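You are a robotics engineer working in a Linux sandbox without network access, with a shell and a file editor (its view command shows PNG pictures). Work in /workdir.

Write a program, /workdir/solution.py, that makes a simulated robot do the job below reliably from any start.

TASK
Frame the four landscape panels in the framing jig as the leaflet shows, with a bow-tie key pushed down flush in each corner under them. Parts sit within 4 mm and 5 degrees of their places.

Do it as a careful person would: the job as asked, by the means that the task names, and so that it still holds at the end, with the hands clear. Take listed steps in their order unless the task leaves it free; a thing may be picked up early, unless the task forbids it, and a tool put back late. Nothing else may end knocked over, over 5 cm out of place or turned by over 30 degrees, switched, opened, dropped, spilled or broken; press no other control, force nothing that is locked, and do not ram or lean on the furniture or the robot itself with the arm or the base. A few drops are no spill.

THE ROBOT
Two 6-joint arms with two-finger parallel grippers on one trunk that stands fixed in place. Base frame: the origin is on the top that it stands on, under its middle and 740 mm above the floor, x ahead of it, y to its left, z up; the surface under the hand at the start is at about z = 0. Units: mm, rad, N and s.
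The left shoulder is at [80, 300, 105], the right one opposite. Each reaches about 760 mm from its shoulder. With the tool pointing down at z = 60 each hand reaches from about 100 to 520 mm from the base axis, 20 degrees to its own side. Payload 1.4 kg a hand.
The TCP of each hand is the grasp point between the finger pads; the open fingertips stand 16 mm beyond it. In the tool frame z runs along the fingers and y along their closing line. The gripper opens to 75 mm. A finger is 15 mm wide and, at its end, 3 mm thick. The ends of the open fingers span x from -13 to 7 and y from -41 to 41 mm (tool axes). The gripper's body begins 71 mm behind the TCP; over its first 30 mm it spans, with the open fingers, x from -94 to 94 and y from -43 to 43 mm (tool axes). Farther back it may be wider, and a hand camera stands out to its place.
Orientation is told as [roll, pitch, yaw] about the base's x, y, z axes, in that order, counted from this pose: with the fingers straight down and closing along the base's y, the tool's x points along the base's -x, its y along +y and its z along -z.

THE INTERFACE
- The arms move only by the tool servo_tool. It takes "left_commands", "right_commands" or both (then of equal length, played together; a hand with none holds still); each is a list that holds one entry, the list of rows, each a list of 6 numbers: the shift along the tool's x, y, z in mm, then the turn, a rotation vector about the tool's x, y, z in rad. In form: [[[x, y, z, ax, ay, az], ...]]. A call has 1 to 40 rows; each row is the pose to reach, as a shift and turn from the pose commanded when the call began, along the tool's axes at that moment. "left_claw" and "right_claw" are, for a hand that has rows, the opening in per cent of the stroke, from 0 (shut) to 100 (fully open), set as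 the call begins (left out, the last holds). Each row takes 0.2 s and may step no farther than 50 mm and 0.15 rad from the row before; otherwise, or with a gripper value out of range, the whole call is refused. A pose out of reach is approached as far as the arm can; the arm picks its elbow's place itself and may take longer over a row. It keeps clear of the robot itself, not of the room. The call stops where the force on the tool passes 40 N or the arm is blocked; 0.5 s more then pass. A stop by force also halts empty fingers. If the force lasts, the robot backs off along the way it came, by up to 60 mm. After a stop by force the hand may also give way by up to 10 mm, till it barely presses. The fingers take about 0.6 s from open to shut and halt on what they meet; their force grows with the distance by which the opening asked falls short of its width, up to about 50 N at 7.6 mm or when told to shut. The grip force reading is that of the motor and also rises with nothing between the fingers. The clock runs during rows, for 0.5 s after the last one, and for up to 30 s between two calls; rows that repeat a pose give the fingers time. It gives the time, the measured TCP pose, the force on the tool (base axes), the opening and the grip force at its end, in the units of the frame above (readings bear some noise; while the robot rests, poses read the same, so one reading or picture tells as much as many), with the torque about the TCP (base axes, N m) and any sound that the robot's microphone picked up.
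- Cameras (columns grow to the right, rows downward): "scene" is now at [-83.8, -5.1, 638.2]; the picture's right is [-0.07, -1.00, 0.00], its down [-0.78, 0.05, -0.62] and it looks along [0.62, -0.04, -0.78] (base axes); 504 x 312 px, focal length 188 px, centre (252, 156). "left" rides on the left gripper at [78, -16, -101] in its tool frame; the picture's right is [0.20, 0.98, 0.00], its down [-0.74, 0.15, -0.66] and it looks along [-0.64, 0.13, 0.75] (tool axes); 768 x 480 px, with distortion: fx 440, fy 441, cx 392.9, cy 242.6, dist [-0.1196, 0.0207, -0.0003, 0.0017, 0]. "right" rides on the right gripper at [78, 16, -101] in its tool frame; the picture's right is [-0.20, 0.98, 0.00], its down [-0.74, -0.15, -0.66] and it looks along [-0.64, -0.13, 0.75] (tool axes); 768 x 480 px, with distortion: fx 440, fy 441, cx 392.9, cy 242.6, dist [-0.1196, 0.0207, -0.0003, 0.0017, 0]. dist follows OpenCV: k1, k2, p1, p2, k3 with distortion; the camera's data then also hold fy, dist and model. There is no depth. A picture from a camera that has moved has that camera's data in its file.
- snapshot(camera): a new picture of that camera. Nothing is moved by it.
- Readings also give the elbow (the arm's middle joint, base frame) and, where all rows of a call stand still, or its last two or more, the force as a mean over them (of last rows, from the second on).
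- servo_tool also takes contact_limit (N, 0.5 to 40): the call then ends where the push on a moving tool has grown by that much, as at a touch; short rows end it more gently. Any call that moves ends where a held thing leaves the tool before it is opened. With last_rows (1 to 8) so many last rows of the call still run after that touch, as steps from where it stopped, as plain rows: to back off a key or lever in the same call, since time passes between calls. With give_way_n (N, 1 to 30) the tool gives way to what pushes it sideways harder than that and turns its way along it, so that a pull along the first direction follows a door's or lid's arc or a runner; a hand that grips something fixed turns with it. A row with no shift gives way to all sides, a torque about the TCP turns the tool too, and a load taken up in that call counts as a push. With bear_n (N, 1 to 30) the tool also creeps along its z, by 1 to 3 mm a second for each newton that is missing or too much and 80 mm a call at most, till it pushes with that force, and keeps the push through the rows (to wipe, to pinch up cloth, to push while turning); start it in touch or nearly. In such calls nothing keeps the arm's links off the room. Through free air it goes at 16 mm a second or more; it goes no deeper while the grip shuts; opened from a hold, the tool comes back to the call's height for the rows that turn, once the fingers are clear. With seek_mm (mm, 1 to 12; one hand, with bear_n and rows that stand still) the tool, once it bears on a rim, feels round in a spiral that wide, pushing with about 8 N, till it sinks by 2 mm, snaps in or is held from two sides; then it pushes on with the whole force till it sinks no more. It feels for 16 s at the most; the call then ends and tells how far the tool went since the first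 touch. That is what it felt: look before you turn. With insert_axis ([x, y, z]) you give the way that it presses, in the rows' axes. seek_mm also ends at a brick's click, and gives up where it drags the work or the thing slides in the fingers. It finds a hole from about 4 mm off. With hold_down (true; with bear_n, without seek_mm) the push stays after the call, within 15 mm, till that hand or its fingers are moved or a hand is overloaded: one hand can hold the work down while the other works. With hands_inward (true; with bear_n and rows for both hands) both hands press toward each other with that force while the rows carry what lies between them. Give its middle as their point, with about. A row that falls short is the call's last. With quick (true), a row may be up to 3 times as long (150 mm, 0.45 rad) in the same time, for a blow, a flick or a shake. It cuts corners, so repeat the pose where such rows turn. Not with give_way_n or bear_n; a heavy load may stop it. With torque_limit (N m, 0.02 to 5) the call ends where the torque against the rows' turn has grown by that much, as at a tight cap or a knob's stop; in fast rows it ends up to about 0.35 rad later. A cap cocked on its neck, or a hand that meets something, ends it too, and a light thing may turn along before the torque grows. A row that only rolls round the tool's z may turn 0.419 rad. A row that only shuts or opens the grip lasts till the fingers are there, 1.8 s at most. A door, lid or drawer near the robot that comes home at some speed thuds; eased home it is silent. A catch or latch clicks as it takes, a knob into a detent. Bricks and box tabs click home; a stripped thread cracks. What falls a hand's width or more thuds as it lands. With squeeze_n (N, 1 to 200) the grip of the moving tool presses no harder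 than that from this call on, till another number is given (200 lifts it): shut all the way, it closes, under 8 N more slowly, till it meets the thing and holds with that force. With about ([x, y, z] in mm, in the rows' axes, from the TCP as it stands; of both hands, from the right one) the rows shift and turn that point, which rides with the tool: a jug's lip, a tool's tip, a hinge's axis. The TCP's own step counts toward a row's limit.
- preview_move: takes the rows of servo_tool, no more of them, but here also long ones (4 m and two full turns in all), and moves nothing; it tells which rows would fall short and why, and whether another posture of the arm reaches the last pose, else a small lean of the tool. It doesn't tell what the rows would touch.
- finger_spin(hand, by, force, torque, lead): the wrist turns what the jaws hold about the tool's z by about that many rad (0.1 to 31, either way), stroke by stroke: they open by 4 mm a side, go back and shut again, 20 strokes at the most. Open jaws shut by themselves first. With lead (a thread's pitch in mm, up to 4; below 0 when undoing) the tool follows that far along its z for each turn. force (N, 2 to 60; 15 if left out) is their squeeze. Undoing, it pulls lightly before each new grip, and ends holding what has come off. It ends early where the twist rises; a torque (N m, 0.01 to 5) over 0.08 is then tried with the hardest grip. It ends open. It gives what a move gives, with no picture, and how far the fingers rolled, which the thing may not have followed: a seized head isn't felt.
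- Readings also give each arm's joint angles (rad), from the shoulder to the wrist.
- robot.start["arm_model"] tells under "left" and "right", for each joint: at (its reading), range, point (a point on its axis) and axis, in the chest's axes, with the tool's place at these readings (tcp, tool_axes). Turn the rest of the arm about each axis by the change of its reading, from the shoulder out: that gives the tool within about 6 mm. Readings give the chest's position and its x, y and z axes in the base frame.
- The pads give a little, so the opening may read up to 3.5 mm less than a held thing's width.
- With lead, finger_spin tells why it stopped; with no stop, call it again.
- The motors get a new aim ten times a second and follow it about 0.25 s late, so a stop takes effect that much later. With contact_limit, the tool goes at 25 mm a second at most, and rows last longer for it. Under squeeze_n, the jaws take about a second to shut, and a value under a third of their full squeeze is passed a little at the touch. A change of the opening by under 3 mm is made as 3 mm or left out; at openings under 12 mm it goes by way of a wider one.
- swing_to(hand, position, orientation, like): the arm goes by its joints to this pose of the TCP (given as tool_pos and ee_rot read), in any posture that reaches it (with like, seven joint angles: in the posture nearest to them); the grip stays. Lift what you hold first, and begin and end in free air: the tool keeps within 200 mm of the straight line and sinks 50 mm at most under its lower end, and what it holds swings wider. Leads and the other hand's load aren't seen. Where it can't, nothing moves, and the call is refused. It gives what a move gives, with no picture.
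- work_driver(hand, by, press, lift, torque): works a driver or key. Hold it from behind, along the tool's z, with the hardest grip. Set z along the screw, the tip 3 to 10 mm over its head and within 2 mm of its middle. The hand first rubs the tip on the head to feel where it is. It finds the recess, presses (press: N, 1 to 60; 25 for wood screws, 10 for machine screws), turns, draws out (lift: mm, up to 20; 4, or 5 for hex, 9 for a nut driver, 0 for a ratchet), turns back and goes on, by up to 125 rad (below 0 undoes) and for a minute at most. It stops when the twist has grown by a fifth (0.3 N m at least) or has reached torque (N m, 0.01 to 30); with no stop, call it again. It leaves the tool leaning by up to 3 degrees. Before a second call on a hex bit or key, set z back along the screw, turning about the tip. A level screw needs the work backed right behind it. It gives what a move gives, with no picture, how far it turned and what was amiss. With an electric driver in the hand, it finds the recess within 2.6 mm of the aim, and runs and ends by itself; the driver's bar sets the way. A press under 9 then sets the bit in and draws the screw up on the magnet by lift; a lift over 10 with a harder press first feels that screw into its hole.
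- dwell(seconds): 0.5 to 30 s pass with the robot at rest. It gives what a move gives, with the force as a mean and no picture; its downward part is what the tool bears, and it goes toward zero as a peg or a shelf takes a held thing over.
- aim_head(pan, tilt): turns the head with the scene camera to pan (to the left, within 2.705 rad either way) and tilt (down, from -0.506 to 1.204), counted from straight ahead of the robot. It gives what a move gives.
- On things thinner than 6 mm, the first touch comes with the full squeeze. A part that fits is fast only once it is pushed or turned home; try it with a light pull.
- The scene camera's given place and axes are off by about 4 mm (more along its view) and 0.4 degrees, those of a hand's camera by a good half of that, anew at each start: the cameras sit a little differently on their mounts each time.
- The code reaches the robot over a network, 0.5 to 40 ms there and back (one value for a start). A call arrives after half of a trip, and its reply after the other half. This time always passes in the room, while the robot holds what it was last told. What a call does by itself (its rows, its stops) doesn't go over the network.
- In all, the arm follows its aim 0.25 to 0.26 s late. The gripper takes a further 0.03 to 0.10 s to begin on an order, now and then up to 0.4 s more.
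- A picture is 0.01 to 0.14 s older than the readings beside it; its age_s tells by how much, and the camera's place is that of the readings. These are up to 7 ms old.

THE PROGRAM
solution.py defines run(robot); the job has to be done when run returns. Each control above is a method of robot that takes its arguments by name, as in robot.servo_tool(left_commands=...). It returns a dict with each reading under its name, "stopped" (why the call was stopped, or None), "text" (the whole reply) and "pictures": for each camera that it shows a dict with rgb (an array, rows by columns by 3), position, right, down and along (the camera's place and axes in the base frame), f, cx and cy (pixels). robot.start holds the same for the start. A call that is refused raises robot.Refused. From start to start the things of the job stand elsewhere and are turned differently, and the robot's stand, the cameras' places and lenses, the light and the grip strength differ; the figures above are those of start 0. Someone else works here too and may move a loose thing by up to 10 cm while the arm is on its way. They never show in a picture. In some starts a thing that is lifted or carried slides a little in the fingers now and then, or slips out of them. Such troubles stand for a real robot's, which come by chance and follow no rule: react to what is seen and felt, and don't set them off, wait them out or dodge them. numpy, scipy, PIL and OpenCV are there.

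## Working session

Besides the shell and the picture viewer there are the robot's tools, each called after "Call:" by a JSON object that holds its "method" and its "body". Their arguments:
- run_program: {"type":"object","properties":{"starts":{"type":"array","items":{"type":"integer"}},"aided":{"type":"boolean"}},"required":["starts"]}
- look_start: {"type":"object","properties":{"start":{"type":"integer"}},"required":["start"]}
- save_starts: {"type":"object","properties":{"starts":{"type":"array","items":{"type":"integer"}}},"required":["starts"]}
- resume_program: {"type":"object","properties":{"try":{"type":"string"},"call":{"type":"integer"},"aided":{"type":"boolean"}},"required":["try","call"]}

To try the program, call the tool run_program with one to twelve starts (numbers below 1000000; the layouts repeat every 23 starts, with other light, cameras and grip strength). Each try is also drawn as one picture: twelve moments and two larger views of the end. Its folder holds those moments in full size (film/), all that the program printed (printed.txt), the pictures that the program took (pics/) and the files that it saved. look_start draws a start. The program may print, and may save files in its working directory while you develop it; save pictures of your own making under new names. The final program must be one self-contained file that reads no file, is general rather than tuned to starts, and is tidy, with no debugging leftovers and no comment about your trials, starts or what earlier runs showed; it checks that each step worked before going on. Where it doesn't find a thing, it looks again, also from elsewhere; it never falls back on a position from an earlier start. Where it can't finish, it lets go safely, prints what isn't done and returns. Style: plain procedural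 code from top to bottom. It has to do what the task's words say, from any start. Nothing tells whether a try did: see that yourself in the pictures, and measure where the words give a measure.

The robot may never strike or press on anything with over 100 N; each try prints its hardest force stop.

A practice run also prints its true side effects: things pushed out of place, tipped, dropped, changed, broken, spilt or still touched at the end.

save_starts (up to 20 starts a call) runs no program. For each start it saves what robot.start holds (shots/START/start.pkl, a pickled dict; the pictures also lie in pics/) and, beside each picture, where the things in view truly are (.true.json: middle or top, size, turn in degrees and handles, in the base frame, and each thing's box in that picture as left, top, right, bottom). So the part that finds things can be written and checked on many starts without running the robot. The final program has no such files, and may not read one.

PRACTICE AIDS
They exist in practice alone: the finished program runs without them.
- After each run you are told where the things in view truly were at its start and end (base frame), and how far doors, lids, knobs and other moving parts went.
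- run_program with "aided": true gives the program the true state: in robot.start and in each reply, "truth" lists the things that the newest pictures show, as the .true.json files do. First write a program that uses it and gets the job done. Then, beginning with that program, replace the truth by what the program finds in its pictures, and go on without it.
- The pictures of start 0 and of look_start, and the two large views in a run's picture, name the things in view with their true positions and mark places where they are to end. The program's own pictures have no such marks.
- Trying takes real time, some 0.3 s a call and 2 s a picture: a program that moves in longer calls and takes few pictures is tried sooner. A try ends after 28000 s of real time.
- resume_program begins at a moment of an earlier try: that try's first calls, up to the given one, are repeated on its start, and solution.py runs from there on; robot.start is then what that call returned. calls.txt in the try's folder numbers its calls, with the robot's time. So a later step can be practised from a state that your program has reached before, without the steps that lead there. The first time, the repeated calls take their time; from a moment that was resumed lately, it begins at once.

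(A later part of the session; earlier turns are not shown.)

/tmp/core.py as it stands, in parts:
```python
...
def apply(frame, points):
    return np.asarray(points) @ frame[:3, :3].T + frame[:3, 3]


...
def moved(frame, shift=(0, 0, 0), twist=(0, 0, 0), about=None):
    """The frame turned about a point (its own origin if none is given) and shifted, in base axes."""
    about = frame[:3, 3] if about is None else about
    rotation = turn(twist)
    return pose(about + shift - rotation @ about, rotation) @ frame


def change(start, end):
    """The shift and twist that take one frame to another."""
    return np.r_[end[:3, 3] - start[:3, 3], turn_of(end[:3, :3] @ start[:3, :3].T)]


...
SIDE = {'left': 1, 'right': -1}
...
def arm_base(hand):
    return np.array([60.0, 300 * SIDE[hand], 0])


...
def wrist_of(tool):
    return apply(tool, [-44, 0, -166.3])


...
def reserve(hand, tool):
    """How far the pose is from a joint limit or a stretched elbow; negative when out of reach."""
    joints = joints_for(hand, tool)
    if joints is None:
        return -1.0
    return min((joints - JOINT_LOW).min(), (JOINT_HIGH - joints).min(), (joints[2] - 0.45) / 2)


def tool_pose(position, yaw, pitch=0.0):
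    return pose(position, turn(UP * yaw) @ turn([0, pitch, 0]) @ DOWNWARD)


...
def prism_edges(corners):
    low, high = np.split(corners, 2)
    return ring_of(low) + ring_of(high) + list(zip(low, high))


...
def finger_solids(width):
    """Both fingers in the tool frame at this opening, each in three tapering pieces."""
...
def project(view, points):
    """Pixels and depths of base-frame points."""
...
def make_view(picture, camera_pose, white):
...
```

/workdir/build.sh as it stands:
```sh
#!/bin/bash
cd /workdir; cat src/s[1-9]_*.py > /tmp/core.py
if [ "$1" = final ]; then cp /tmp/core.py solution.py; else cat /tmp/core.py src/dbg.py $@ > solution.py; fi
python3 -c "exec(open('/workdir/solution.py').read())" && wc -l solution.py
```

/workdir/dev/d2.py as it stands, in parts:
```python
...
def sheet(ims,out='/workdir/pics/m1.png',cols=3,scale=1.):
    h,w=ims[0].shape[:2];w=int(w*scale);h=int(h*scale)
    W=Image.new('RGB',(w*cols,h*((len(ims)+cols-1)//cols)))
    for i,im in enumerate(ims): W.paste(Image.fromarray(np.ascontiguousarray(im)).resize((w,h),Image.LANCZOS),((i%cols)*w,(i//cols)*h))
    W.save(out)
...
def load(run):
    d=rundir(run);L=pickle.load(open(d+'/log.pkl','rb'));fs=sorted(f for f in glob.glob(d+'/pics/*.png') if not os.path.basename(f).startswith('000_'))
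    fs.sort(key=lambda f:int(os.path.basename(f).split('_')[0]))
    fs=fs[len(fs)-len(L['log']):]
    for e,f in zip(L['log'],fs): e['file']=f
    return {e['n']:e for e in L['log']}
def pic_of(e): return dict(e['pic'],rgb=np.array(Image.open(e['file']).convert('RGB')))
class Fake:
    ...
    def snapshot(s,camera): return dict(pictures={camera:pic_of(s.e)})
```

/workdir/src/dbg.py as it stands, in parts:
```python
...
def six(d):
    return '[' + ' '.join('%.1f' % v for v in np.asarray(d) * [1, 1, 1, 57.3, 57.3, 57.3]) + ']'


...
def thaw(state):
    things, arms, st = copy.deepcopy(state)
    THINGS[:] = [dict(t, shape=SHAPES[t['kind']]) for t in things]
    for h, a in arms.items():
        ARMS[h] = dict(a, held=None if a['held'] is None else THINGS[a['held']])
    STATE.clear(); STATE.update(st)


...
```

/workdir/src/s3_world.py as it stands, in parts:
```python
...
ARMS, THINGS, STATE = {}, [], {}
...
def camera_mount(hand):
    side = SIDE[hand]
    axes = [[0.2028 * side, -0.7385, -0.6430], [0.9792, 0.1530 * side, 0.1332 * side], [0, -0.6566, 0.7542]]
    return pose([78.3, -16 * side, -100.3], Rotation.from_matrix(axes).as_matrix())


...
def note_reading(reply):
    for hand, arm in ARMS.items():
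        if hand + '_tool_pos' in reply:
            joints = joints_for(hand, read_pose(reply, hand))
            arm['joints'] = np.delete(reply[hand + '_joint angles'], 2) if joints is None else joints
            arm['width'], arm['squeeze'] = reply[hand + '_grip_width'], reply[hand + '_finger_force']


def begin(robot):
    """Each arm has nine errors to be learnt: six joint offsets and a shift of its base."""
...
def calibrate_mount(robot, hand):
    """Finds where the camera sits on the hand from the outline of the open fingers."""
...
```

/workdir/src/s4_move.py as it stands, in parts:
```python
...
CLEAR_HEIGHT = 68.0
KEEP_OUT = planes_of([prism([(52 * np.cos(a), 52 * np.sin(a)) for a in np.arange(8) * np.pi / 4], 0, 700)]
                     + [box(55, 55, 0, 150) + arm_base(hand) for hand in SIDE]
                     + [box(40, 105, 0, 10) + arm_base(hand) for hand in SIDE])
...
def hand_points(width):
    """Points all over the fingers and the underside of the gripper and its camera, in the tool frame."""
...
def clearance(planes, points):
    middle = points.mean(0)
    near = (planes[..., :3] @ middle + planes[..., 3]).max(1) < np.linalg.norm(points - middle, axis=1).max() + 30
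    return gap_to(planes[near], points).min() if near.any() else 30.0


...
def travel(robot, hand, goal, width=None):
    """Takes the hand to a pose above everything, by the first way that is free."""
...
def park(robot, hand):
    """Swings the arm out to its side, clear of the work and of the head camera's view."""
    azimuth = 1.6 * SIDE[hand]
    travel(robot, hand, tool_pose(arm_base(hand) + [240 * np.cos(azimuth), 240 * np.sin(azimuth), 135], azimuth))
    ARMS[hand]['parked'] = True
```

```bash
cd /workdir && cat src/s4_move.py src/s5_plan.py
```

```text
# ---------------------------------------------------------------- motion

STICTION = np.radians([0.35, 0.7, 0.55, 0.45, 0.45, 0.4])
SHAKE = np.radians([1.5, -1.35, 1.2, -1.05, 0.9, -0.75, 0.6, -0.45, 0.3, 0])[:, None] * [1, 1, -1, 1, 1, 1]
CLEAR_HEIGHT = 68.0
KEEP_OUT = planes_of([prism([(52 * np.cos(a), 52 * np.sin(a)) for a in np.arange(8) * np.pi / 4], 0, 700)]
                     + [box(55, 55, 0, 150) + arm_base(hand) for hand in SIDE]
                     + [box(40, 105, 0, 10) + arm_base(hand) for hand in SIDE])
LEAFLET_ZONE = planes_of([np.array([(x + z / 4, y, z) for x in (505, 700) for y in (-540, 0) for z in (0, 300)])])


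def play(robot, hand, rows, width=None, **options):
    """Sends rows of joint angles, split wherever a step would be too long."""
    arm, poses = ARMS[hand], []
    last = joints_for(hand, arm['command'])
    last = arm['joints'] if last is None else last
    for row in rows:
        for count in itertools.count(1):
            steps = [forward(hand, last + (row - last) * (i + 1) / count) for i in range(count)]
            sizes = abs(np.array([np.linalg.norm(change(a, b).reshape(2, 3), axis=1)
                                  for a, b in zip((poses[-1:] or [arm['command']]) + steps, steps)]))
            if (sizes < [46, 0.14]).all():
                break
        poses, last = poses + steps, row
    if width is not None:
        options[hand + '_claw'] = float(np.clip(width / 0.75, 0, 100))
    for first in range(0, len(poses), 40):
        steps = [inverse(arm['command']) @ step for step in poses[first:first + 40]]
        reply = robot.servo_tool(**{hand + '_commands': [[np.r_[step[:3, 3], turn_of(step)].tolist() for step in steps]]}, **options)
        note_reading(reply)
        arm['command'] = arm['command'] @ steps[-1]
        if reply['stopped']:
            arm['command'], arm['lost'] = read_pose(reply, hand), True
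            raise Trouble('the %s arm was stopped: %s' % (hand, reply['stopped']))
    return reply


def glide(robot, hand, poses, width=None):
    """Follows the poses, leading each joint by its friction so that it arrives."""
    arm = ARMS[hand]
    joints = np.array([arm['joints']] + [motor_joints(hand, tool) for tool in poses])
    lead = STICTION * np.tanh(np.diff(joints, axis=0) / np.radians(0.08))
    return play(robot, hand, joints[1:] + lead + arm['lag'], width)


def straight(start, end, step=10.0):
    delta = change(start, end)
    count = int(max(np.linalg.norm(delta[:3]) / step, np.linalg.norm(delta[3:]) * 300 / step)) + 1
    return [moved(start, delta[:3] * i / count, delta[3:] * i / count) for i in range(1, count + 1)]


def slide(robot, hand, end, step=10.0, width=None):
    return glide(robot, hand, straight(tool_of(hand), end, step), width)


def settle(robot, hand, tool, within=1.0, width=None):
    """Shakes the joints out of their friction at a pose in free air, and learns how far they sag there."""
    arm, target = ARMS[hand], motor_joints(hand, tool)
    approach = [motor_joints(hand, step) + arm['lag'] for step in straight(tool_of(hand), tool, 20)[:-1]]
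    for gain in (0.9, 0.7, 0.5):
        play(robot, hand, approach + list(target + arm['lag'] + SHAKE), width)
        approach = []
        miss = change(tool_of(hand), tool)
        arm['lag'] = np.clip(arm['lag'] + gain * (target - arm['joints']), -0.05, 0.05)
        if np.linalg.norm(miss[:3] + np.cross(miss[3:], tool[:3, 2] * FINGER_TIP)) < within:
            break


def set_fingers(robot, hand, width):
    """Opens or shuts the fingers without moving the arm."""
    for _ in range(2):
        reply = robot.servo_tool(**{hand + '_commands': [[[0.0] * 6] * 3], hand + '_claw': float(np.clip(width / 0.75, 0, 100))})
        note_reading(reply)
        if abs(ARMS[hand]['width'] - width) < 2 or ARMS[hand]['squeeze'] > 20:
            break


def raised(tool, height):
    return moved(tool, UP * height)


def hand_points(width):
    """Points all over the fingers and the underside of the gripper and its camera, in the tool frame."""
    z = np.array([FINGER_TIP, 12, 9, 6, 2, -2, -7, -13, -20, -30, -42, -55])[:, None]
    back = np.interp(-z, [-14, 12.7, 55], [-5.8, -29.4, -65.5])
    thick = np.interp(-z, [-14, 12.7, 55], [2.9, 7.6, 25])
    share = np.linspace(0, 1, 5)
    x = 6.3 + (back - 6.3) * share
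    finger = [np.stack(np.broadcast_arrays(x, side * (width / 2 + y), z), -1).reshape(-1, 3)
              for side in (1, -1) for y in (0, thick + (3 - thick) * share)]
    body = [(x, y, -71 if x < 40 else -84) for x in np.linspace(-94, 94, 11) for y in np.linspace(-43, 43, 5)]
    return np.vstack(finger + [body])


def load_points(kind, grip):
    edges = SHAPES[kind]['edges']
    return apply(grip, np.vstack([np.linspace(a, b, int(np.linalg.norm(b - a) / 20) + 2) for a, b in edges]))


def obstacles(*ignored):
    groups = [placed_planes(thing['shape'], thing['pose']) for thing in resting() if all(thing is not other for other in ignored)]
    return stack_planes(groups + [KEEP_OUT, np.array([[[0, 0, 1, 0.0]]])])


def clearance(planes, points):
    middle = points.mean(0)
    near = (planes[..., :3] @ middle + planes[..., 3]).max(1) < np.linalg.norm(points - middle, axis=1).max() + 30
    return gap_to(planes[near], points).min() if near.any() else 30.0


def hover_over(hand, tool, load=None):
    """The pose above this one at which the hand and its load clear everything, leaning out if the reach is short."""
    points = hand_points(40) if load is None else np.r_[hand_points(40), load]
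    outward = tool[:3, 3] - arm_base(hand)
    axis = np.cross(outward, UP) / np.hypot(*outward[:2])
    for lean in (0, 0.1, 0.2, 0.3):
        leaning = moved(tool, twist=axis * lean, about=apply(tool, [0, 0, FINGER_TIP]))
        hover = raised(leaning, max(CLEAR_HEIGHT - apply(leaning, points)[:, 2].min(), 0))
        if reserve(hand, hover) > 0.05:
            return hover
    return None


def sweep(hand, start, end, tuck, rise):
    """Poses around the arm's base from one pose to another, the wrist drawn in and lifted on the way."""
    ends = []
    for tool in (start, end):
        wrist = wrist_of(tool) - arm_base(hand)
        azimuth = np.arctan2(wrist[1], wrist[0])
        yaw = azimuth + wrap(yaw_of(tool[:3, :3] @ DOWNWARD) - azimuth)
        ends.append(np.r_[np.hypot(*wrist[:2]), azimuth, yaw, tool[2, 3], turn_of(turn(-UP * yaw) @ tool[:3, :3] @ DOWNWARD)])
    first, last = ends
    stops = [first, last]
    if tuck or rise:
        stops[1:1] = [np.r_[min(stop[0], tuck or 999), stop[1:3], stop[3] + rise, stop[4:]] for stop in ends]
    poses = []
    for a, b in zip(stops, stops[1:]):
        count = int(max(abs(b - a) / [40, 40 / (max(a[0], b[0]) + 70), 0.14, 40, 0.12, 0.12, 0.12])) + 1
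        for radius, azimuth, yaw, z, *lean in np.linspace(a, b, count + 1)[1:] if abs(b - a).max() > 1e-6 else []:
            tool = pose(rotation=turn(UP * yaw) @ turn(lean) @ DOWNWARD)
            wrist = arm_base(hand) + [radius * np.cos(azimuth), radius * np.sin(azimuth), 0]
            poses.append(pose(np.r_[(wrist - wrist_of(tool))[:2], z], tool[:3, :3]))
    return poses or [end]


def load_of(hand):
    held = ARMS[hand]['held']
    return None if held is None else load_points(held['kind'], held['grip'])


def rise(robot, hand):
    """Lifts the hand straight up until it and its load clear everything."""
    tool, load = tool_of(hand), load_of(hand)
    hover = hover_over(hand, tool, load)
    if hover is None:
        hover = next((step for step in (raised(tool, z) for z in (50, 35, 20, 10)) if reserve(hand, step) > 0), tool)
    if distance(tool, hover) > 8:
        slide(robot, hand, hover, 14)
    if ARMS[hand].pop('lost', False):
        play(robot, hand, joints_for(hand, ARMS[hand]['command']) + SHAKE)
        ARMS[hand]['command'] = forward(hand, ARMS[hand]['joints'] + ARMS[hand]['lag'])


def travel(robot, hand, goal, width=None):
    """Takes the hand to a pose above everything, by the first way that is free."""
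    arm = ARMS[hand]
    for other in SIDE:
        if other != hand and not ARMS[other]['parked'] and goal[0, 3] > 100:
            park(robot, other)
    rise(robot, hand)
    arm['local'], arm['parked'] = np.eye(4), False
    load, planes, best = load_of(hand), stack_planes([obstacles(), LEAFLET_ZONE]), None
    points = hand_points(75)[::3] if load is None else np.r_[hand_points(40)[::3], load]
    for tuck, lift in ((0, 0), (0, 20), (330, 20), (270, 25), (220, 25), (270, 60), (200, 70)):
        poses = sweep(hand, tool_of(hand), goal, tuck, lift)
        if min(reserve(hand, tool) for tool in poses) > 0.015:
            room = min([clearance(planes, apply(tool, points)) for tool in poses[1:-2]] + [18])
            if best is None or room > best[0] + 2:
                best = room, poses
            if room >= 18:
                break
    if best is None:
        raise Trouble('there is no way for the %s arm' % hand)
    glide(robot, hand, best[1], width)


def park(robot, hand):
    """Swings the arm out to its side, clear of the work and of the head camera's view."""
    azimuth = 1.6 * SIDE[hand]
    travel(robot, hand, tool_pose(arm_base(hand) + [240 * np.cos(azimuth), 240 * np.sin(azimuth), 135], azimuth))
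    ARMS[hand]['parked'] = True


# ---------------------------------------------------------------- choosing grips

def grip_at(point, yaw, pitch):
    """The part's pose in the tool frame when the fingertips are at this point of it."""
    return inverse(tool_pose(point, yaw, pitch) @ pose([0, 0, -FINGER_TIP]))


def grips_for(kind):
    """The ways to hold a part that lies the right way up, each with its span between the pads and a cost."""
    options = []
    for flip, pitch in itertools.product((0, np.pi), (0.0, -0.15, -0.3, -0.45, -0.6)):
        cost = abs(pitch + 0.18) * 2
        if kind in RAIL_HALF:
            options += [dict(grip=grip_at([along, WALL / 2 - 24, RAIL_TOP - 12], flip, pitch), span=WALL, cost=cost + abs(along) / 25)
                        for along in (0, 18, -18, 36, -36)]
        elif kind == 'key':
            options.append(dict(grip=grip_at([0, 0, KEY_TOP - 7], flip + np.pi / 2, pitch), span=24, cost=cost))
        else:
            options += [dict(grip=grip_at([0, along, PANEL_TOP - 11], flip + np.pi / 2, pitch), span=50, cost=cost + abs(along) / 25)
                        for along in (0, 18, -18, 36, -36)]
    return options


def access(hand, kind, frame, option, planes, picking):
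    """The cost of having the hand on a part at this pose and the opening that fits there, or None."""
    tool = frame @ inverse(option['grip'])
    margin = reserve(hand, tool)
    if margin < 0.1:
        return None
    hover = hover_over(hand, tool, option.setdefault('load', load_points(kind, option['grip'])))
    if hover is None:
        return None
    lean = np.linalg.norm(change(tool, hover)[3:])
    if lean > 0.05 and kind in RAIL_HALF:
        return None
    cost = 3 * lean + 8 * max(0.25 - min(margin, reserve(hand, hover)), 0)
    for spare in (18, 12, 7) if picking else (7,):
        points = apply(tool, hand_points(option['span'] + spare))
        room = min(clearance(planes, points), clearance(planes, points + 15 * UP))
        if room > (2.0 if picking else -0.5):
            return cost + picking * (18 - spare) / 8 + 2 * (clearance(LEAFLET_ZONE, points) < 5), option['span'] + spare
    return None


def ways_at(part, frame, picking, among=None):
    """All hands and grips that can take the part from this pose, or leave it there."""
    planes, ways = obstacles(part), []
    for hand, option in among or itertools.product(SIDE, grips_for(part['kind'])):
        result = access(hand, part['kind'], frame, option, planes, picking)
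        if result is not None:
            ways.append(dict(hand=hand, option=option, cost=result[0] + option['cost'] / 2, opening=result[1]))
    return sorted(ways, key=lambda way: way['cost'])


def carry_between(part, ways, frame, picking):
    """The cheapest of these ways that also works at another pose."""
    best = None
    for way in ways:
        if best is None or way['cost'] < best['cost']:
            for other in ways_at(part, frame, picking, [(way['hand'], way['option'])]):
                if best is None or way['cost'] + other['cost'] < best['cost']:
                    best = dict(way, cost=way['cost'] + other['cost'])
    return best


def free_places(part):
    """Poses on the table or a board at which the part would lie flat and apart, those between the arms first."""
    planes = stack_planes([placed_planes(thing['shape'], thing['pose']) for thing in resting()
                           if thing is not part and thing['kind'] != 'board'] + [KEEP_OUT, LEAFLET_ZONE])
    outline = load_points(part['kind'], np.eye(4))
    outline = outline[outline[:, 2] < 1]
    wider = np.vstack([outline + shift for shift in ((7, 7, 0), (7, -7, 0), (-7, 7, 0), (-7, -7, 0))])
    spots = [(x, y) for x in range(110, 420, 25) for y in range(-550, 400, 25)]
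    for x, y in sorted(spots, key=lambda spot: max(np.hypot(*(spot - arm_base(hand)[:2])) for hand in SIDE)):
        for yaw in np.arange(0, np.pi if part['kind'] == 'key' else 2 * np.pi, np.pi / 8):
            floor = floor_at(apply(level(x, y, 0, yaw), wider))
            frame = level(x, y, floor[0], yaw)
            if np.ptp(floor) < 1 and clearance(planes, apply(frame, outline) + 3 * UP) > 14:
                yield frame


def plan_direct(part, goals):
    takes = ways_at(part, part['pose'], True)
    plans = [dict(way, part=part, goal=goal, final=True)
             for goal in goals for way in [carry_between(part, takes, goal, False)] if way]
    return min(plans, key=lambda plan: plan['cost'], default=None)


def plan_relay(part, goals):
    """A move to a free place from which a new grip, or the other hand, can take the part to a goal."""
    takes = ways_at(part, part['pose'], True)
    leaves = sorted([way for goal in goals for way in ways_at(part, goal, False)], key=lambda way: way['cost'])
    plans = []
    for frame in free_places(part) if takes and leaves else []:
        second = carry_between(part, leaves, frame, True)
        first = second and carry_between(part, takes, frame, False)
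        if first:
            plans.append(dict(first, part=part, goal=frame, final=False, cost=first['cost'] + second['cost'] + 3))
        if len(plans) >= 25:
            break
    return min(plans, key=lambda plan: plan['cost'], default=None)


def plan_move(parts, goals):
    """The cheapest next move of one of these parts toward one of these goals."""
    plans = [plan for plan in (plan_direct(part, goals) for part in parts) if plan]
    if not plans or min(plan['cost'] for plan in plans) > 5:
        plans += [plan for plan in (plan_relay(part, goals) for part in parts) if plan]
    return min(plans, key=lambda plan: plan['cost'], default=None)


# ---------------------------------------------------------------- where the parts belong

def jig():
    return resting('jig')[0]


def rail_places(kind, spread=0.8):
    """Poses in the jig's frame, each rail out against its stops."""
    out = (98 if kind == 'long' else 143) - 24 + spread
    yaws = (0, np.pi) if kind == 'long' else (np.pi / 2, -np.pi / 2)
    return [level(0, 0, PLATE_TOP, yaw) @ pose([0, -out, 0]) for yaw in yaws]


def key_places():
    inset = NOTCH_AT / 2 ** 0.5 - 0.4
    return [level(sx * (143 - inset), sy * (98 - inset), PLATE_TOP + LEDGE_TOP - KEY_TOP, np.arctan2(sx, -sy))
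            for sx, sy in itertools.product((1, -1), repeat=2)]


def panel_place(kind):
    return level((PANEL_ORDER.index(kind) - 1.5) * PANEL_PITCH, 0, PLATE_TOP + LEDGE_TOP)
```

```bash
cd /workdir && cat src/s6_task.py src/dbg.py dev/d2.py dev/mj.py dev/t10.py; nproc; free -g
```

```text
# ---------------------------------------------------------------- finding the parts

COUNTS = dict(jig=1, board=2, yellow=1, blue=1, green=1, orange=1, long=2, short=2, key=4)
LEAST_MATCH = dict(jig=0.2, board=0.15, key=0.3)


def missing(kind):
    return COUNTS[kind] - len(resting(kind))


def adopt(views, kind):
    """Adds the parts of this kind that the pictures show and that are not known yet."""
    found = sorted((entry for view in views for entry in search(view, kind)), key=lambda entry: -entry[0])
    for match, frame in found:
        body = apply(frame, SHAPES[kind]['inside'])
        rivals = [other for other in resting() if (other['kind'] == 'board') == (kind == 'board')]
        overlap = max([(gap_to(placed_planes(other['shape'], other['pose']), body) < 3).mean() for other in rivals
                       if other['kind'] != 'jig'] + [0])
        if missing(kind) > 0 and match > LEAST_MATCH.get(kind, 0.35) and overlap < 0.25:
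            if kind in SUPPORTS:
                thing = add_thing(kind, frame, [6, 6, 0.05, 0.0005, 0.0005, 0.03])
            else:
                thing = add_thing(kind, frame, [6, 6, 2, 0.04, 0.04, 0.06])
            thing['unsure'] = kind == 'key'
            if kind != 'board':
                for view in views:
                    cover(view, solids_of(thing), 1)


def survey(robot):
    """Finds with the head camera whatever is not known."""
    for hand in SIDE:
        if not ARMS[hand]['parked']:
            park(robot, hand)
    note_reading(robot.aim_head(pan=-0.17, tilt=1.02))
    view = scene_view(robot.snapshot(camera='scene')['pictures']['scene'])
    for thing in resting():
        if thing['kind'] != 'board':
            cover(view, solids_of(thing), 1)
    for kind in COUNTS:
        if missing(kind):
            adopt([view], kind)


# ---------------------------------------------------------------- picking and placing

def tips_of(tool):
    return apply(tool, [0, 0, FINGER_TIP])


def held_pose(hand):
    return tool_of(hand) @ ARMS[hand]['held']['grip']


def approach(robot, plan):
    """Brings the open hand over the part and looks at it. Tells whether it lies as the plan supposed."""
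    hand, part, grip = plan['hand'], plan['part'], plan['option']['grip']
    before = part['pose']
    travel(robot, hand, hover_over(hand, before @ inverse(grip)), plan['opening'])
    look(robot, hand, part)
    if not part['seen']:
        raise Trouble('the %s part is not where it was' % part['kind'])
    return distance(before, part['pose']) < 15


def pick(robot, plan):
    hand, part, option = plan['hand'], plan['part'], plan['option']
    arm, undo = ARMS[hand], inverse(option['grip'])
    depth = part['shape']['corners'][:, 2].max() - apply(undo, [0, 0, FINGER_TIP])[2]
    for _ in range(3):
        settle(robot, hand, raised(part['pose'] @ undo, depth + 10), 1.5)
        look(robot, hand, part)
        if not part['seen']:
            raise Trouble('the %s part cannot be seen from close by' % part['kind'])
        if distance(tool_of(hand), raised(part['pose'] @ undo, depth + 10)) < 2.5:
            break
    slide(robot, hand, part['pose'] @ undo, 7)
    look(robot, hand, part)
    measured = inverse(tool_of(hand)) @ part['pose']
    set_fingers(robot, hand, 0)
    if not option['span'] - 5 < arm['width'] < option['span'] + 1:
        set_fingers(robot, hand, plan['opening'])
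        raise Trouble('the grip on the %s part missed' % part['kind'])
    tips = np.array([0, 0, FINGER_TIP])
    error = measured @ undo
    part['grip'] = moved(option['grip'], (apply(error, tips) - tips) * [1, 0, 1], turn_of(error) * [0, 1, 0], tips)
    arm['held'] = part


def tool_for(hand, frame):
    return frame @ inverse(ARMS[hand]['held']['grip'])


def check_hold(robot, hand):
    arm = ARMS[hand]
    look(robot, hand)
    if arm['width'] < 3:
        raise Trouble('the %s part has slipped out of the hand' % arm['held']['kind'])


def release(robot, hand, span):
    arm = ARMS[hand]
    part = arm['held']
    put(part, held_pose(hand), [1.5, 1.5, 1, 0.02, 0.02, 0.02])
    set_fingers(robot, hand, span + 7)
    arm['held'] = None
    return part


def line_up_over(robot, hand, place, within):
    """Brings the held part to a pose given in the jig's frame, looking and correcting."""
    for _ in range(5):
        settle(robot, hand, tool_for(hand, jig()['pose'] @ place), within)
        check_hold(robot, hand)
        miss = change(held_pose(hand), jig()['pose'] @ place)
        if np.linalg.norm(miss[:2]) < within and abs(miss[5]) < 0.012:
            break


def set_down(robot, plan):
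    hand = plan['hand']
    travel(robot, hand, hover_over(hand, tool_for(hand, plan['goal']), load_of(hand)))
    check_hold(robot, hand)
    settle(robot, hand, tool_for(hand, raised(plan['goal'], 10)), 2)
    slide(robot, hand, tool_for(hand, raised(plan['goal'], -1.5)), 5)
    part = release(robot, hand, plan['option']['span'])
    rise(robot, hand)
    look(robot, hand, part)


def seat_rail(robot, plan):
    hand, kind = plan['hand'], plan['part']['kind']
    place = inverse(plan['jig']) @ plan['goal']
    travel(robot, hand, hover_over(hand, tool_for(hand, plan['goal']), load_of(hand)))
    check_hold(robot, hand)
    aside = 2.5 if kind == 'long' else -3.0
    line_up_over(robot, hand, place @ pose([0, aside, 22 if kind == 'long' else 44]), 1.0)

    def tool_at(inward, height):
        return tool_for(hand, jig()['pose'] @ place @ pose([0, inward, height]))
    if kind == 'long':
        slide(robot, hand, tool_at(aside, 4), 6)
    else:
        glide(robot, hand, straight(tool_of(hand), tool_at(aside, 15), 7))
        check_hold(robot, hand)
        glide(robot, hand, straight(tool_of(hand), tool_at(0.3, 14), 3) + straight(tool_at(0.3, 14), tool_at(0.3, 4), 5))
    check_hold(robot, hand)
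    glide(robot, hand, [tool_at(-1, 3.5), tool_at(-3, 3), tool_at(-4, 3), tool_at(-4, 1), tool_at(-4, -2)])
    check_hold(robot, hand)
    part = release(robot, hand, WALL)
    look(robot, hand, part)
    rise(robot, hand)
    look(robot, hand, part)
    part['placed'], part['place'] = True, place


def bring(robot, kind, places):
    """Moves one part of this kind into one of the free places."""
    for _ in range(6):
        taken = [part['place'] for part in resting(kind) if part['placed']]
        goals = [jig()['pose'] @ place for place in places if all(distance(place, other) > 20 for other in taken)]
        plan = plan_move([part for part in resting(kind) if not part['placed']], goals)
        if plan is None:
            raise Trouble('there is no way to move a %s part' % kind)
        plan['jig'] = jig()['pose']
        if approach(robot, plan):
            pick(robot, plan)
            rise(robot, plan['hand'])
            check_hold(robot, plan['hand'])
            if plan['final']:
                return seat_rail(robot, plan)
            set_down(robot, plan)


def run(robot):
    begin(robot)
    for hand in SIDE:
        park(robot, hand)
        calibrate_mount(robot, hand)
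    survey(robot)
    for kind in RAIL_HALF:
        for _ in range(2):
            bring(robot, kind, rail_places(kind))
    for hand in SIDE:
        park(robot, hand)

# ================================================================ practice hooks
import pickle, time, copy, traceback
np.set_printoptions(precision=2, suppress=True, linewidth=220)
DBG = dict(n=0, t=0.0, truth=None, log=[], lines=[], t0=time.time())
KIND = {'framing': 'jig', 'long': 'long', 'short': 'short', 'bow-tie': 'key', 'moulding': 'board', 'picture': 'board',
        'green': 'green', 'yellow': 'yellow', 'orange': 'orange', 'blue': 'blue'}


def say(*a):
    DBG['lines'].append('%6.1f ' % DBG['t'] + ' '.join(str(x) for x in a))


def six(d):
    return '[' + ' '.join('%.1f' % v for v in np.asarray(d) * [1, 1, 1, 57.3, 57.3, 57.3]) + ']'


def rel(a, b):
    d = inverse(a) @ b
    return six(np.r_[d[:3, 3], turn_of(d)])


def freeze():
    things = [{k: v for k, v in t.items() if k != 'shape'} for t in THINGS]
    arms = {h: {k: (v if k != 'held' else None if v is None else [t is v for t in THINGS].index(True)) for k, v in a.items()} for h, a in ARMS.items()}
    return copy.deepcopy((things, arms, STATE))


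def thaw(state):
    things, arms, st = copy.deepcopy(state)
    THINGS[:] = [dict(t, shape=SHAPES[t['kind']]) for t in things]
    for h, a in arms.items():
        ARMS[h] = dict(a, held=None if a['held'] is None else THINGS[a['held']])
    STATE.clear(); STATE.update(st)


def overlay(view, things, scale=1, colours=None):
    im = np.array(Image.fromarray(view['image'].clip(0, 255).astype(np.uint8)).resize((view['image'].shape[1] * scale, view['image'].shape[0] * scale), Image.BICUBIC))
    v = dict(view, open=np.ones_like(view['open']))
    v['open'][[0, -1]] = False; v['open'][:, [0, -1]] = False
    for i, t in enumerate(things):
        p, _ = edge_points(v if t.get('inhand') else view, apply(t['pose'], t['shape']['edges']), stack_planes([placed_planes(u['shape'], u['pose']) for u in things]), 0.8)
        u = ((project(view, p)[0] + .5) * scale).astype(int)
        im[u[:, 1].clip(0, im.shape[0] - 1), u[:, 0].clip(0, im.shape[1] - 1)] = (0, 255, 255) if t.get('inhand') else (255, 0, 255) if t.get('seen', True) else (255, 255, 0)
    return im


class Spy:
    def __init__(self, robot):
        self.robot, self.start, self.Refused = robot, robot.start, robot.Refused
        self.calls = 0

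    def __getattr__(self, name):
        def call(**kw):
            if name == 'snapshot':
                before = freeze()
            r = getattr(self.robot, name)(**kw)
            self.calls += 1
            DBG['t'] = r.get('t', DBG['t'])
            if name == 'snapshot':
                DBG['truth'] = r.get('truth')
                DBG['n'] = self.calls
                pic = r['pictures'][kw['camera']]
                DBG['log'].append(dict(n=self.calls, camera=kw['camera'], state=before, pic={k: v for k, v in pic.items() if k != 'rgb'}, truth=r.get('truth')))
            elif r.get('stopped'):
                say('STOP', r['stopped'])
            DBG['reply'] = r if name != 'snapshot' else DBG.get('reply')
            return r
        return call


def wrap_fn(name, after):
    inner = globals()[name]

    def outer(*a, **k):
        r = inner(*a, **k)
        after(r, *a, **k)
        return r
    globals()[name] = outer


def nearest_place(t):
    places = rail_places(t['kind'], 0) if t['kind'] in RAIL_HALF else key_places() if t['kind'] == 'key' else [panel_place(t['kind'])]
    return min((jig()['pose'] @ p for p in places), key=lambda p: distance(p, t['pose']))


def after_look(view, robot, hand, *wanted):
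    arm = ARMS[hand]
    things = resting()
    txt = ' '.join('%s%.2f' % (t['kind'][:2], t['agreement']) for t in things if t.get('seen'))
    tool = tool_of(hand)
    loc = change(inverse(arm['local']) @ tool, tool)
    if arm['held'] is not None:
        t = dict(arm['held'], pose=held_pose(hand), inhand=True)
        things = things + [t]
        txt += ' | held %.2f' % t.get('agreement', -1)
        if distance(nearest_place(t), t['pose']) < 70:
            txt += ' off' + rel(nearest_place(t), t['pose'])
    for t in wanted:
        if distance(nearest_place(t), t['pose']) < 12:
            txt += ' | off' + rel(nearest_place(t), t['pose'])
    say('look', DBG['n'], hand[0], 'loc' + six(loc), txt)
    Image.fromarray(overlay(view, things)[::-1, ::-1]).save('dbg_%03d.jpg' % DBG['n'], quality=90)


def after_survey(r, robot, *a):
    say('survey', DBG['n'], ' '.join('%s(%.0f,%.0f,%.0f)' % (t['kind'][:2], *t['pose'][:2, 3], np.degrees(yaw_of(t['pose']))) for t in THINGS))


def after_plan(p, *a):
    if p:
        g = inverse(p['option']['grip'])
        say('PLAN', p['part']['kind'], p['part']['pose'][:2, 3].round(), p['hand'], 'final' if p['final'] else 'relay', p['goal'][:2, 3].round(), 'pitch %.0f' % np.degrees(np.arccos(-g[2, 2])), 'cost %.1f' % p['cost'], 'open', p['opening'])


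def after_pick(r, robot, plan):
    say('picked', 'w', ARMS[plan['hand']]['width'], 'grip err', six(change(inverse(plan['option']['grip']), inverse(plan['part']['grip']))))


wrap_fn('look', after_look)
wrap_fn('survey', after_survey)
wrap_fn('plan_move', after_plan)
wrap_fn('pick', after_pick)
wrap_fn('calibrate_mount', lambda r, robot, hand: say('mount', hand, r, six(change(camera_mount(hand), ARMS[hand]['mount']))))
real_run = run


def run(robot):
    spy = Spy(robot)
    try:
        (globals().get('experiment') or real_run)(spy)
    except Exception:
        say(traceback.format_exc()[-900:])
        print(DBG['lines'][-1])
    for h, a in ARMS.items():
        say(h, 'errors', np.degrees(a['errors'][:6]), a['errors'][6:])
    pickle.dump(dict(log=DBG['log'], final=freeze()), open('log.pkl', 'wb'))
    open('dbg.txt', 'w').write('\n'.join(DBG['lines']) + '\n')
    print('sim %.0f s, real %.0f s, calls %d' % (DBG['t'], time.time() - DBG['t0'], spy.calls))
import json,sys,glob,os
exec(open('/tmp/core.py').read());exec(open('/workdir/src/dbg.py').read())
def true_things(tr):
    out=[]
    for t in tr:
        k=KIND.get(t['name'].split()[0])
        if k and 'leaflet' not in t['name'] and ('board' in t['name'] or k!='board'):
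            T=level(*t['centre'],np.radians(t['yaw']))@pose([0,0,-t['size'][2]/2]);out.append(dict(kind=k,shape=SHAPES[k],pose=T,tilt=t.get('tilt',0)))
    return out
def sheet(ims,out='/workdir/pics/m1.png',cols=3,scale=1.):
    h,w=ims[0].shape[:2];w=int(w*scale);h=int(h*scale)
    W=Image.new('RGB',(w*cols,h*((len(ims)+cols-1)//cols)))
    for i,im in enumerate(ims): W.paste(Image.fromarray(np.ascontiguousarray(im)).resize((w,h),Image.LANCZOS),((i%cols)*w,(i//cols)*h))
    W.save(out)
def rundir(run): return glob.glob(f'/workdir/runs/{run}*')[0]
def load(run):
    d=rundir(run);L=pickle.load(open(d+'/log.pkl','rb'));fs=sorted(f for f in glob.glob(d+'/pics/*.png') if not os.path.basename(f).startswith('000_'))
    fs.sort(key=lambda f:int(os.path.basename(f).split('_')[0]))
    fs=fs[len(fs)-len(L['log']):]
    for e,f in zip(L['log'],fs): e['file']=f
    return {e['n']:e for e in L['log']}
def pic_of(e): return dict(e['pic'],rgb=np.array(Image.open(e['file']).convert('RGB')))
class Fake:
    def __init__(s,e): s.e=e
    def snapshot(s,camera): return dict(pictures={camera:pic_of(s.e)})
import sys,glob
from PIL import Image,ImageDraw
run,cols,scale=sys.argv[1],int(sys.argv[2]),float(sys.argv[3]);d=glob.glob(f'/workdir/runs/{run}*')[0]
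fs=sorted(glob.glob(d+'/dbg_*.jpg'));num=lambda f:int(f.split('_')[-1][:-4])
sel=[];crop=None
for a in sys.argv[4:]:
    if a.startswith('c'): crop=tuple(map(int,a[1:].split(',')))
    elif '-' in a: lo,hi=map(int,a.split('-'));sel+=[f for f in fs if lo<=num(f)<=hi]
    else: sel+=[f for f in fs if num(f)==int(a)]
fs=sel or fs
w,h=(768,480) if crop is None else (crop[2]-crop[0],crop[3]-crop[1]);w,h=int(w*scale),int(h*scale)
W=Image.new('RGB',(w*cols,h*((len(fs)+cols-1)//cols)))
for i,f in enumerate(fs):
    im=Image.open(f);im=(im.crop(crop) if crop else im).resize((w,h),Image.LANCZOS);ImageDraw.Draw(im).text((4,h-14),str(num(f)),fill=(0,255,0));W.paste(im,((i%cols)*w,(i//cols)*h))
W.save('/workdir/pics/m1.png')
exec(open('/workdir/dev/d2.py').read())
ims=[]
for run in('010_start1','010_start5'):
    e=load(run)[6];thaw(e['state']);v=scene_view(pic_of(e));tr=true_things(e['truth'])
    for t in tr:
        if t['kind']=='board':add_thing('board',t['pose'],np.ones(6))
    for kind in('long','short'):
        for m,T in search(v,kind):
            t=dict(kind=kind,shape=SHAPES[kind],pose=T);fit_alone(v,t,[4,4,.5,.01,.01,.04],reaches=(3,2,2,1.5))
            e2=min([t for t in tr if t['kind'] in RAIL_HALF],key=lambda t:distance(t['pose'],T))
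            print(kind,e2['kind'],'%.2f'%m,six(change(e2['pose'],T)),'%.2f %.0f'%(t['agreement'],t['support']),'%.2f'%match_of(v,t)[0],six(change(e2['pose'],t['pose'])))
        for t in tr:
            if t['kind']==kind:cover(v,solids_of(t),2)
2
               total        used        free      shared  buff/cache   available
Mem:               3           0           3           0           0           3
Swap:              0           0           0
```

View /workdir/start0/pics/000_scene.png

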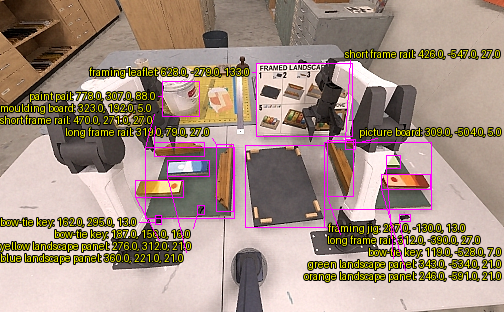

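```bash
cd /workdir && ./build.sh && cat > dev/t11.py <<'E'
exec(open('/workdir/dev/d2.py').read())
ims=[]
for run in('010_start1','010_start5'):
    L=load(run);print(sorted(L))
    for n,h in((2,'left'),(4,'right')):
        e=L[n];thaw(e['state']);t0=time.time();r=calibrate_mount(Fake(e),h);print(run,h,r,six(change(camera_mount(h),ARMS[h]['mount'])),time.time()-t0)
        v=make_view(pic_of(e),ARMS[h]['mount'],np.ones(3)*200)
        im=v['image'].astype(np.uint8).copy()
        for s in finger_solids(ARMS[h]['width']):
            for a,b in prism_edges(s):
                u=(project(v,np.linspace(a,b,200))[0]+.5).astype(int);im[u[:,1].clip(0,479),u[:,0].clip(0,767)]=(255,0,255)
        ims.append(im[::-1,::-1])
sheet(ims,cols=2,scale=.8)
E
python3 dev/t11.py; cat runs/010_start1*/dbg.txt | cut -c1-200
```

```text
1458 solution.py
[2, 4, 6, 8, 10, 12, 15, 17, 21, 23, 25, 27, 29, 32]
010_start1 left True [-1.4 2.5 1.9 -0.0 -0.1 -0.0] 0.0834355354309082
010_start1 right True [0.7 0.2 -0.3 0.1 -0.1 -0.1] 0.07257819175720215
[2, 4, 6, 8, 11, 13, 16, 18, 22, 24, 26, 28, 30, 33, 35]
010_start5 left True [-4.0 1.5 3.0 -0.1 -0.1 0.1] 0.07045936584472656
010_start5 right True [0.9 0.4 -0.9 0.1 -0.1 -0.1] 0.06871986389160156
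   4.4 mount left False [0.0 0.0 0.0 0.0 0.0 0.0]
   8.8 mount right False [0.0 0.0 0.0 0.0 0.0 0.0]
   9.9 survey 6 ji(319,-156,89) bo(282,-572,-3) bo(310,269,4) ye(264,262,-177) bl(356,231,5) gr(355,-522,177) or(272,-520,-179) lo(330,-385,-179) lo(315,83,-176) sh(460,-577,84) sh(432,271,93) ke(129,
   9.9 PLAN long [ 330. -385.] right final [ 244. -155.] pitch 9 cost 0.1 open 27.8
  21.2 look 8 r loc[0.0 -0.2 -0.2 0.0 -0.0 -0.0] ji0.70 gr0.95 or0.59 lo0.93 sh0.51
  24.4 look 10 r loc[0.2 -0.0 0.1 0.1 0.3 0.1] ji0.58 gr0.94 or0.51 lo0.85 sh0.46
  26.2 look 12 r loc[0.4 -0.2 0.2 0.2 0.2 0.1] ji0.50 gr0.94 lo0.89 sh0.45
  28.0 picked w 9.5 grip err [-1.0 0.0 -0.8 -0.0 -0.2 0.0]
  29.5 look 15 r loc[-0.7 0.3 -1.1 -0.0 0.5 -0.0] ji0.60 gr0.90 or0.68 sh0.51 | held 0.00
  33.1 look 17 r loc[0.0 0.0 0.0 0.0 0.0 0.0]  | held 0.00 off[-4.4 -1.9 52.3 -0.7 0.2 -0.8]
  41.2 look 21 r loc[0.0 0.0 0.0 0.0 0.0 0.0]  | held 0.00 off[0.1 1.4 22.1 0.0 -0.1 0.0]
  42.7 look 23 r loc[0.0 0.0 0.0 0.0 0.0 0.0]  | held 0.00 off[-1.1 2.5 6.1 0.3 0.3 -0.1]
  44.5 look 25 r loc[0.0 0.0 0.0 0.0 0.0 0.0]  | held 0.00 off[0.2 -1.7 6.2 1.0 0.3 0.1]
  46.3 look 27 r loc[0.1 0.2 0.7 0.1 -0.2 0.0] lo0.91 | off[0.5 -1.2 5.7 -1.5 -0.2 -0.1]
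  47.6 look 29 r loc[-0.5 -0.0 0.0 -0.0 0.0 0.0] lo0.90 lo0.43 | off[1.5 -1.8 5.4 -1.6 -0.5 -0.2]
  47.6 PLAN long [313.  89.] left final [ 393. -159.] pitch 34 cost 3.4 open 27.8
  58.6 look 32 l loc[0.2 -0.4 -0.1 0.0 -0.0 -0.0] ji0.53 bl0.83 sh0.87
  58.6 Traceback (most recent call last):
  File "solution.py", line 1450, in run
    (globals().get('experiment') or real_run)(spy)
    ~~~~~~~~~~~~~~~~~~~~~~~~~~~~~~~~~~~~~~~~~^^^^^
  File "solution.py", line 1317, in run
    bring(robot, kind, rail_places(kind))
    ~~~~~^^^^^^^^^^^^^^^^^^^^^^^^^^^^^^^^
  File "solution.py", line 1300, in bring
    if approach(robot, plan):
       ~~~~~~~~^^^^^^^^^^^^^
  File "solution.py", line 1196, in approach
    raise Trouble('the %s part is not where it was' % part['kind'])
<run_path>.Trouble: the long part is not where it was

  58.6 left errors [ 0.79 -0.01 -1.37 -1.25 -0.18  0.52] [-0.34 -2.67  0.22]
  58.6 right errors [-0.29  0.89  0.21 -0.79  0.34  1.39] [ 0.12 -0.9  -0.75]
```

View /workdir/pics/m1.png

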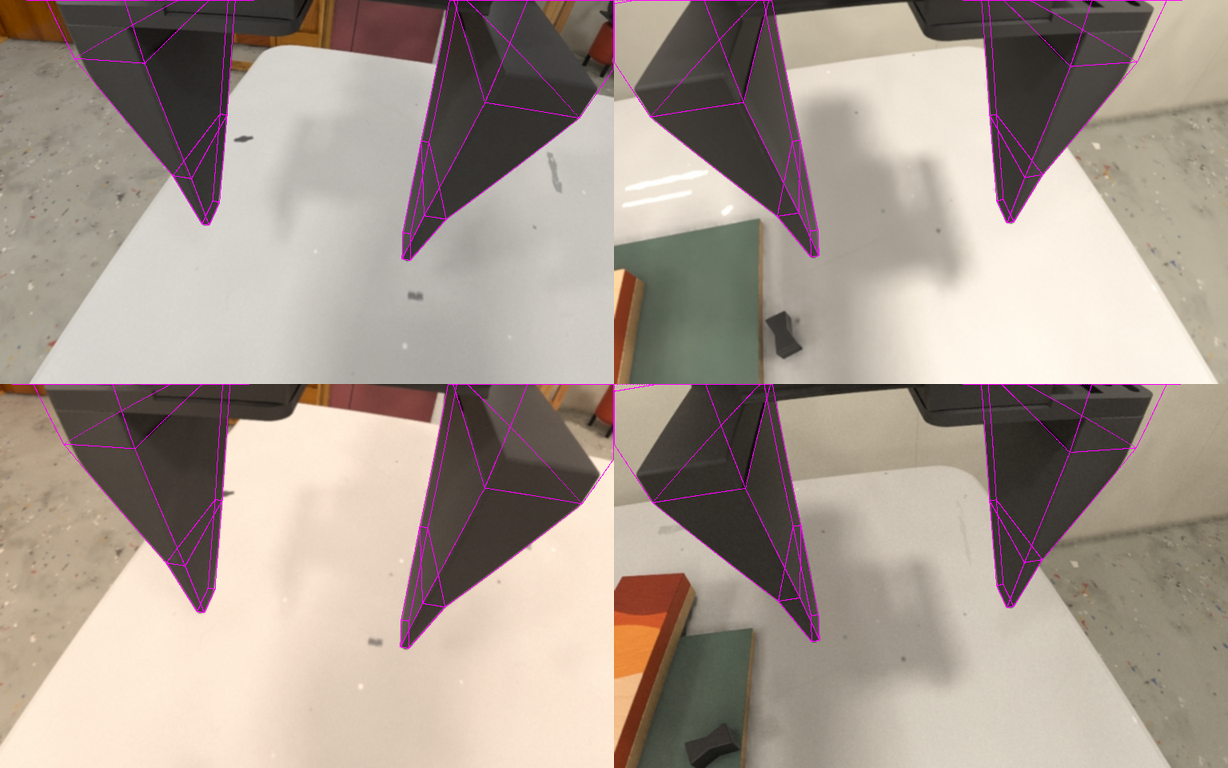

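```bash
cd /workdir && python3 - <<'E'
import re
s=open('src/s4_move.py').read()
old=s[s.index("def park(robot, hand):"):]
new='''def park(robot, hand):
    """Swings the arm out to its side, clear of the work and of the head camera's view."""
    azimuth = 1.8 * SIDE[hand]
    travel(robot, hand, tool_pose(arm_base(hand) + [330 * np.cos(azimuth), 330 * np.sin(azimuth), 135], azimuth), 75)
    ARMS[hand]['parked'] = True


def vantage(hand, point, height=330.0):
    """A tool pose from which the hand's camera looks down on a point, as steeply as the reach allows."""
    offset = np.r_[point[:2], 0] - arm_base(hand)
    azimuth = np.arctan2(offset[1], offset[0])
    for pitch in np.arange(0.6, -0.5, -0.1):
        tool = tool_pose([0, 0, 0], azimuth, pitch)
        camera = tool @ camera_mount(hand)
        ray = camera[:3, :3] @ [0, -0.1, 1]
        tool = moved(tool, np.r_[point[:2], 0] + ray * height / ray[2] - camera[:3, 3])
        if reserve(hand, tool) > 0.1:
            return tool
    return None
'''
open('src/s4_move.py','w').write(s.replace(old,new))
E
./build.sh; cat > dev/t12.py <<'E'
exec(open('/workdir/dev/d2.py').read())
for h,pts in (('left',[(330,260),(200,260),(320,60),(180,60),(310,-150)]),('right',[(310,-150),(130,-110),(330,-420),(330,-570),(150,-540)])):
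    for p in pts:
        T=vantage(h,np.array(p,float))
        print(h,p,None if T is None else (T[:3,3].round(),round(float(np.degrees(np.arccos(-T[2,2])))),np.hypot(*(T[:2,3]-arm_base(h)[:2])).round(),np.hypot(*(wrist_of(T)[:2]-arm_base(h)[:2])).round(),clearance(KEEP_OUT,apply(T,hand_points(75)))))
E
python3 dev/t12.py; python3 - <<'E'
import json,glob
for s in range(23):
    seen={}
    for f in glob.glob(f'/workdir/shots/{s}/pics/*.true.json')+glob.glob(f'/workdir/shots/{s}/*.true.json'):
        d=json.load(open(f));d=d if isinstance(d,list) else d.get('things',d)
        for t in d: seen[(t['name'],tuple(t['centre']))]=t
    print(s,' '.join('%s%s%s'%(n.split()[0][:2],tuple(int(v) for v in c),'t%d'%t['tilt'] if t.get('tilt') else '') for (n,c),t in sorted(seen.items()) if n.startswith(('bow','short'))).replace(', ',','))
E
```

```text
1471 solution.py
left (330, 260) None
left (200, 260) None
left (320, 60) None
left (180, 60) None
left (310, -150) None
right (310, -150) None
right (130, -110) None
right (330, -420) None
right (330, -570) None
right (150, -540) None
0 bo(119,-528,7) bo(162,295,13)t44 bo(187,156,16) sh(426,-547,27) sh(470,271,27)
1 bo(146,-533,7) bo(194,175,16) bo(199,-488,16) bo(200,304,16) sh(425,276,27) sh(452,-562,27)
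2 bo(173,-558,16) bo(173,185,16) bo(274,-614,7) sh(423,302,27) sh(442,-474,27)
3 bo(124,-29,7) bo(166,-590,16) bo(254,356,7)t180 bo(316,-615,16) sh(433,220,27) sh(444,-585,27)
4 bo(100,-14,7) bo(114,-577,7) bo(167,-438,16) bo(180,328,16) sh(414,242,27) sh(433,-521,27)
5 bo(151,-549,16) bo(153,-468,16) bo(191,159,16) bo(217,333,16) sh(410,-547,27) sh(417,240,27)
6 bo(131,-39,7) bo(141,-625,7) bo(169,305,16) sh(424,253,27) sh(454,-529,27)
7 bo(132,40,7) bo(143,-509,7) bo(187,344,16) bo(346,-588,13)t42 sh(432,279,27) sh(443,-471,27)
8 bo(119,-597,7) bo(161,-463,16) bo(164,15,7) bo(212,305,16) sh(487,279,25)t9 sh(492,-553,25)t4
9 bo(143,-40,7) bo(153,-475,13)t43 bo(165,306,16) bo(196,-600,16) sh(442,-556,27) sh(491,215,24)t7
10 bo(143,296,7) bo(147,-587,7) bo(155,17,7) sh(449,-539,27) sh(484,278,25)t11
11 bo(156,269,16) bo(178,-365,16) bo(178,172,16) bo(203,-557,16) sh(428,-478,27) sh(447,291,27)
12 bo(142,-484,7) bo(151,46,7) bo(167,300,16) bo(206,-418,16) sh(451,-471,27) sh(481,302,25)t19
13 bo(152,-554,16) bo(153,33,7) bo(154,301,13)t38 bo(286,-594,7)t90 sh(409,-479,27) sh(433,270,27)
14 bo(98,-14,7) bo(165,-567,16) bo(192,-469,16) bo(207,224,16) sh(427,-535,27) sh(429,238,27)
15 bo(90,10,7) bo(155,-555,16) bo(235,333,7) sh(418,-527,27) sh(480,274,26)t7
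16 bo(124,-21,7) bo(157,-526,16) bo(183,333,16) sh(415,-543,27) sh(422,233,27)
17 bo(150,-54,7) bo(180,261,16) bo(199,-490,16) bo(208,-569,16) sh(433,220,27) sh(497,-551,25)t4
18 bo(185,251,16) bo(210,168,16) sh(445,-505,27) sh(455,243,27)
19 bo(140,270,7) bo(164,-614,16) bo(180,133,16) bo(183,-480,16) sh(433,-520,27) sh(478,201,26)t6
20 bo(185,-622,16) bo(193,160,16) bo(201,199,16) sh(419,-528,27) sh(490,265,24)t9
21 bo(45,-551,7) bo(163,291,16) bo(172,-514,16) bo(201,113,16) sh(436,-547,27) sh(476,213,26)t7
22 bo(92,-497,7) bo(166,-431,16) bo(167,259,16) bo(199,180,16) sh(433,-470,27) sh(473,292,26)t6
```

```bash
cd /workdir && python3 - <<'E'
s=open('src/s4_move.py').read()
old=s[s.index("def vantage("):]
new='''def vantage(hand, point, farthest=340):
    """A tool pose from which the hand's camera looks down on a point, as steeply as the reach allows."""
    point, points = np.r_[point[:2], 10], hand_points(75)
    offset = point - arm_base(hand)
    for far, pitch in itertools.product(range(farthest, 150, -30), np.arange(0.7, -0.45, -0.1)):
        tool = tool_pose([0, 0, 0], np.arctan2(offset[1], offset[0]), pitch)
        camera = tool @ camera_mount(hand)
        tool = moved(tool, point - apply(camera, [0, -0.1 * far, far]))
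        if (reserve(hand, tool) > 0.07 and apply(tool, points)[:, 2].min() > CLEAR_HEIGHT - 8
                and (wrist_of(tool) - arm_base(hand))[:2] @ offset[:2] > 120 * np.hypot(*offset[:2])
                and clearance(np.r_[KEEP_OUT], apply(tool, points)) > 15):
            return tool
    return None
'''
open('src/s4_move.py','w').write(s.replace(old,new))
E
./build.sh; python3 dev/t12.py
```

```text
1472 solution.py
left (330, 260) (array([180., 258., 162.]), 11, np.float64(127.0), np.float64(137.0), np.float64(45.0532226458302))
left (200, 260) (array([177., 256., 100.]), 17, np.float64(125.0), np.float64(216.0), np.float64(35.75530910612957))
left (320, 60) (array([206., 132., 176.]), 6, np.float64(223.0), np.float64(250.0), np.float64(92.95417082032293))
left (180, 60) (array([ 92., 182., 162.]), 11, np.float64(122.0), np.float64(132.0), np.float64(32.47994066127902))
left (310, -150) (array([217., -32., 162.]), 11, np.float64(367.0), np.float64(377.0), 30.0)
right (310, -150) (array([ 170., -206.,  162.]), 11, np.float64(145.0), np.float64(155.0), np.float64(62.23357151415635))
right (130, -110) (array([  86., -180.,  139.]), 0, np.float64(123.0), np.float64(166.0), np.float64(39.14960376129801))
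right (330, -420) (array([ 204., -338.,  162.]), 11, np.float64(149.0), np.float64(159.0), np.float64(52.72456901737627))
right (330, -570) (array([ 253., -459.,  176.]), 6, np.float64(251.0), np.float64(278.0), np.float64(92.95417082032293))
right (150, -540) (array([ 130., -427.,  153.]), 6, np.float64(145.0), np.float64(172.0), np.float64(49.01619008889696))
```

```bash
cd /workdir && cat > dev/x_collect.py <<'E'
def experiment(robot):
    begin(robot)
    for hand in SIDE:
        park(robot, hand)
        calibrate_mount(robot, hand)
    note_reading(robot.aim_head(pan=-0.17, tilt=1.02))
    robot.snapshot(camera='scene')
    for hand, spots in (('left', [(330, 260), (200, 270), (180, 60), (330, 60), (310, -150)]), ('right', [(150, -540), (330, -570), (330, -420), (310, -150), (130, -90)])):
        for spot in spots:
            travel(robot, hand, vantage(hand, spot), 75)
            robot.snapshot(camera=hand)
    park(robot, 'right')
E
./build.sh dev/x_collect.py
```

```text
1484 solution.py
```

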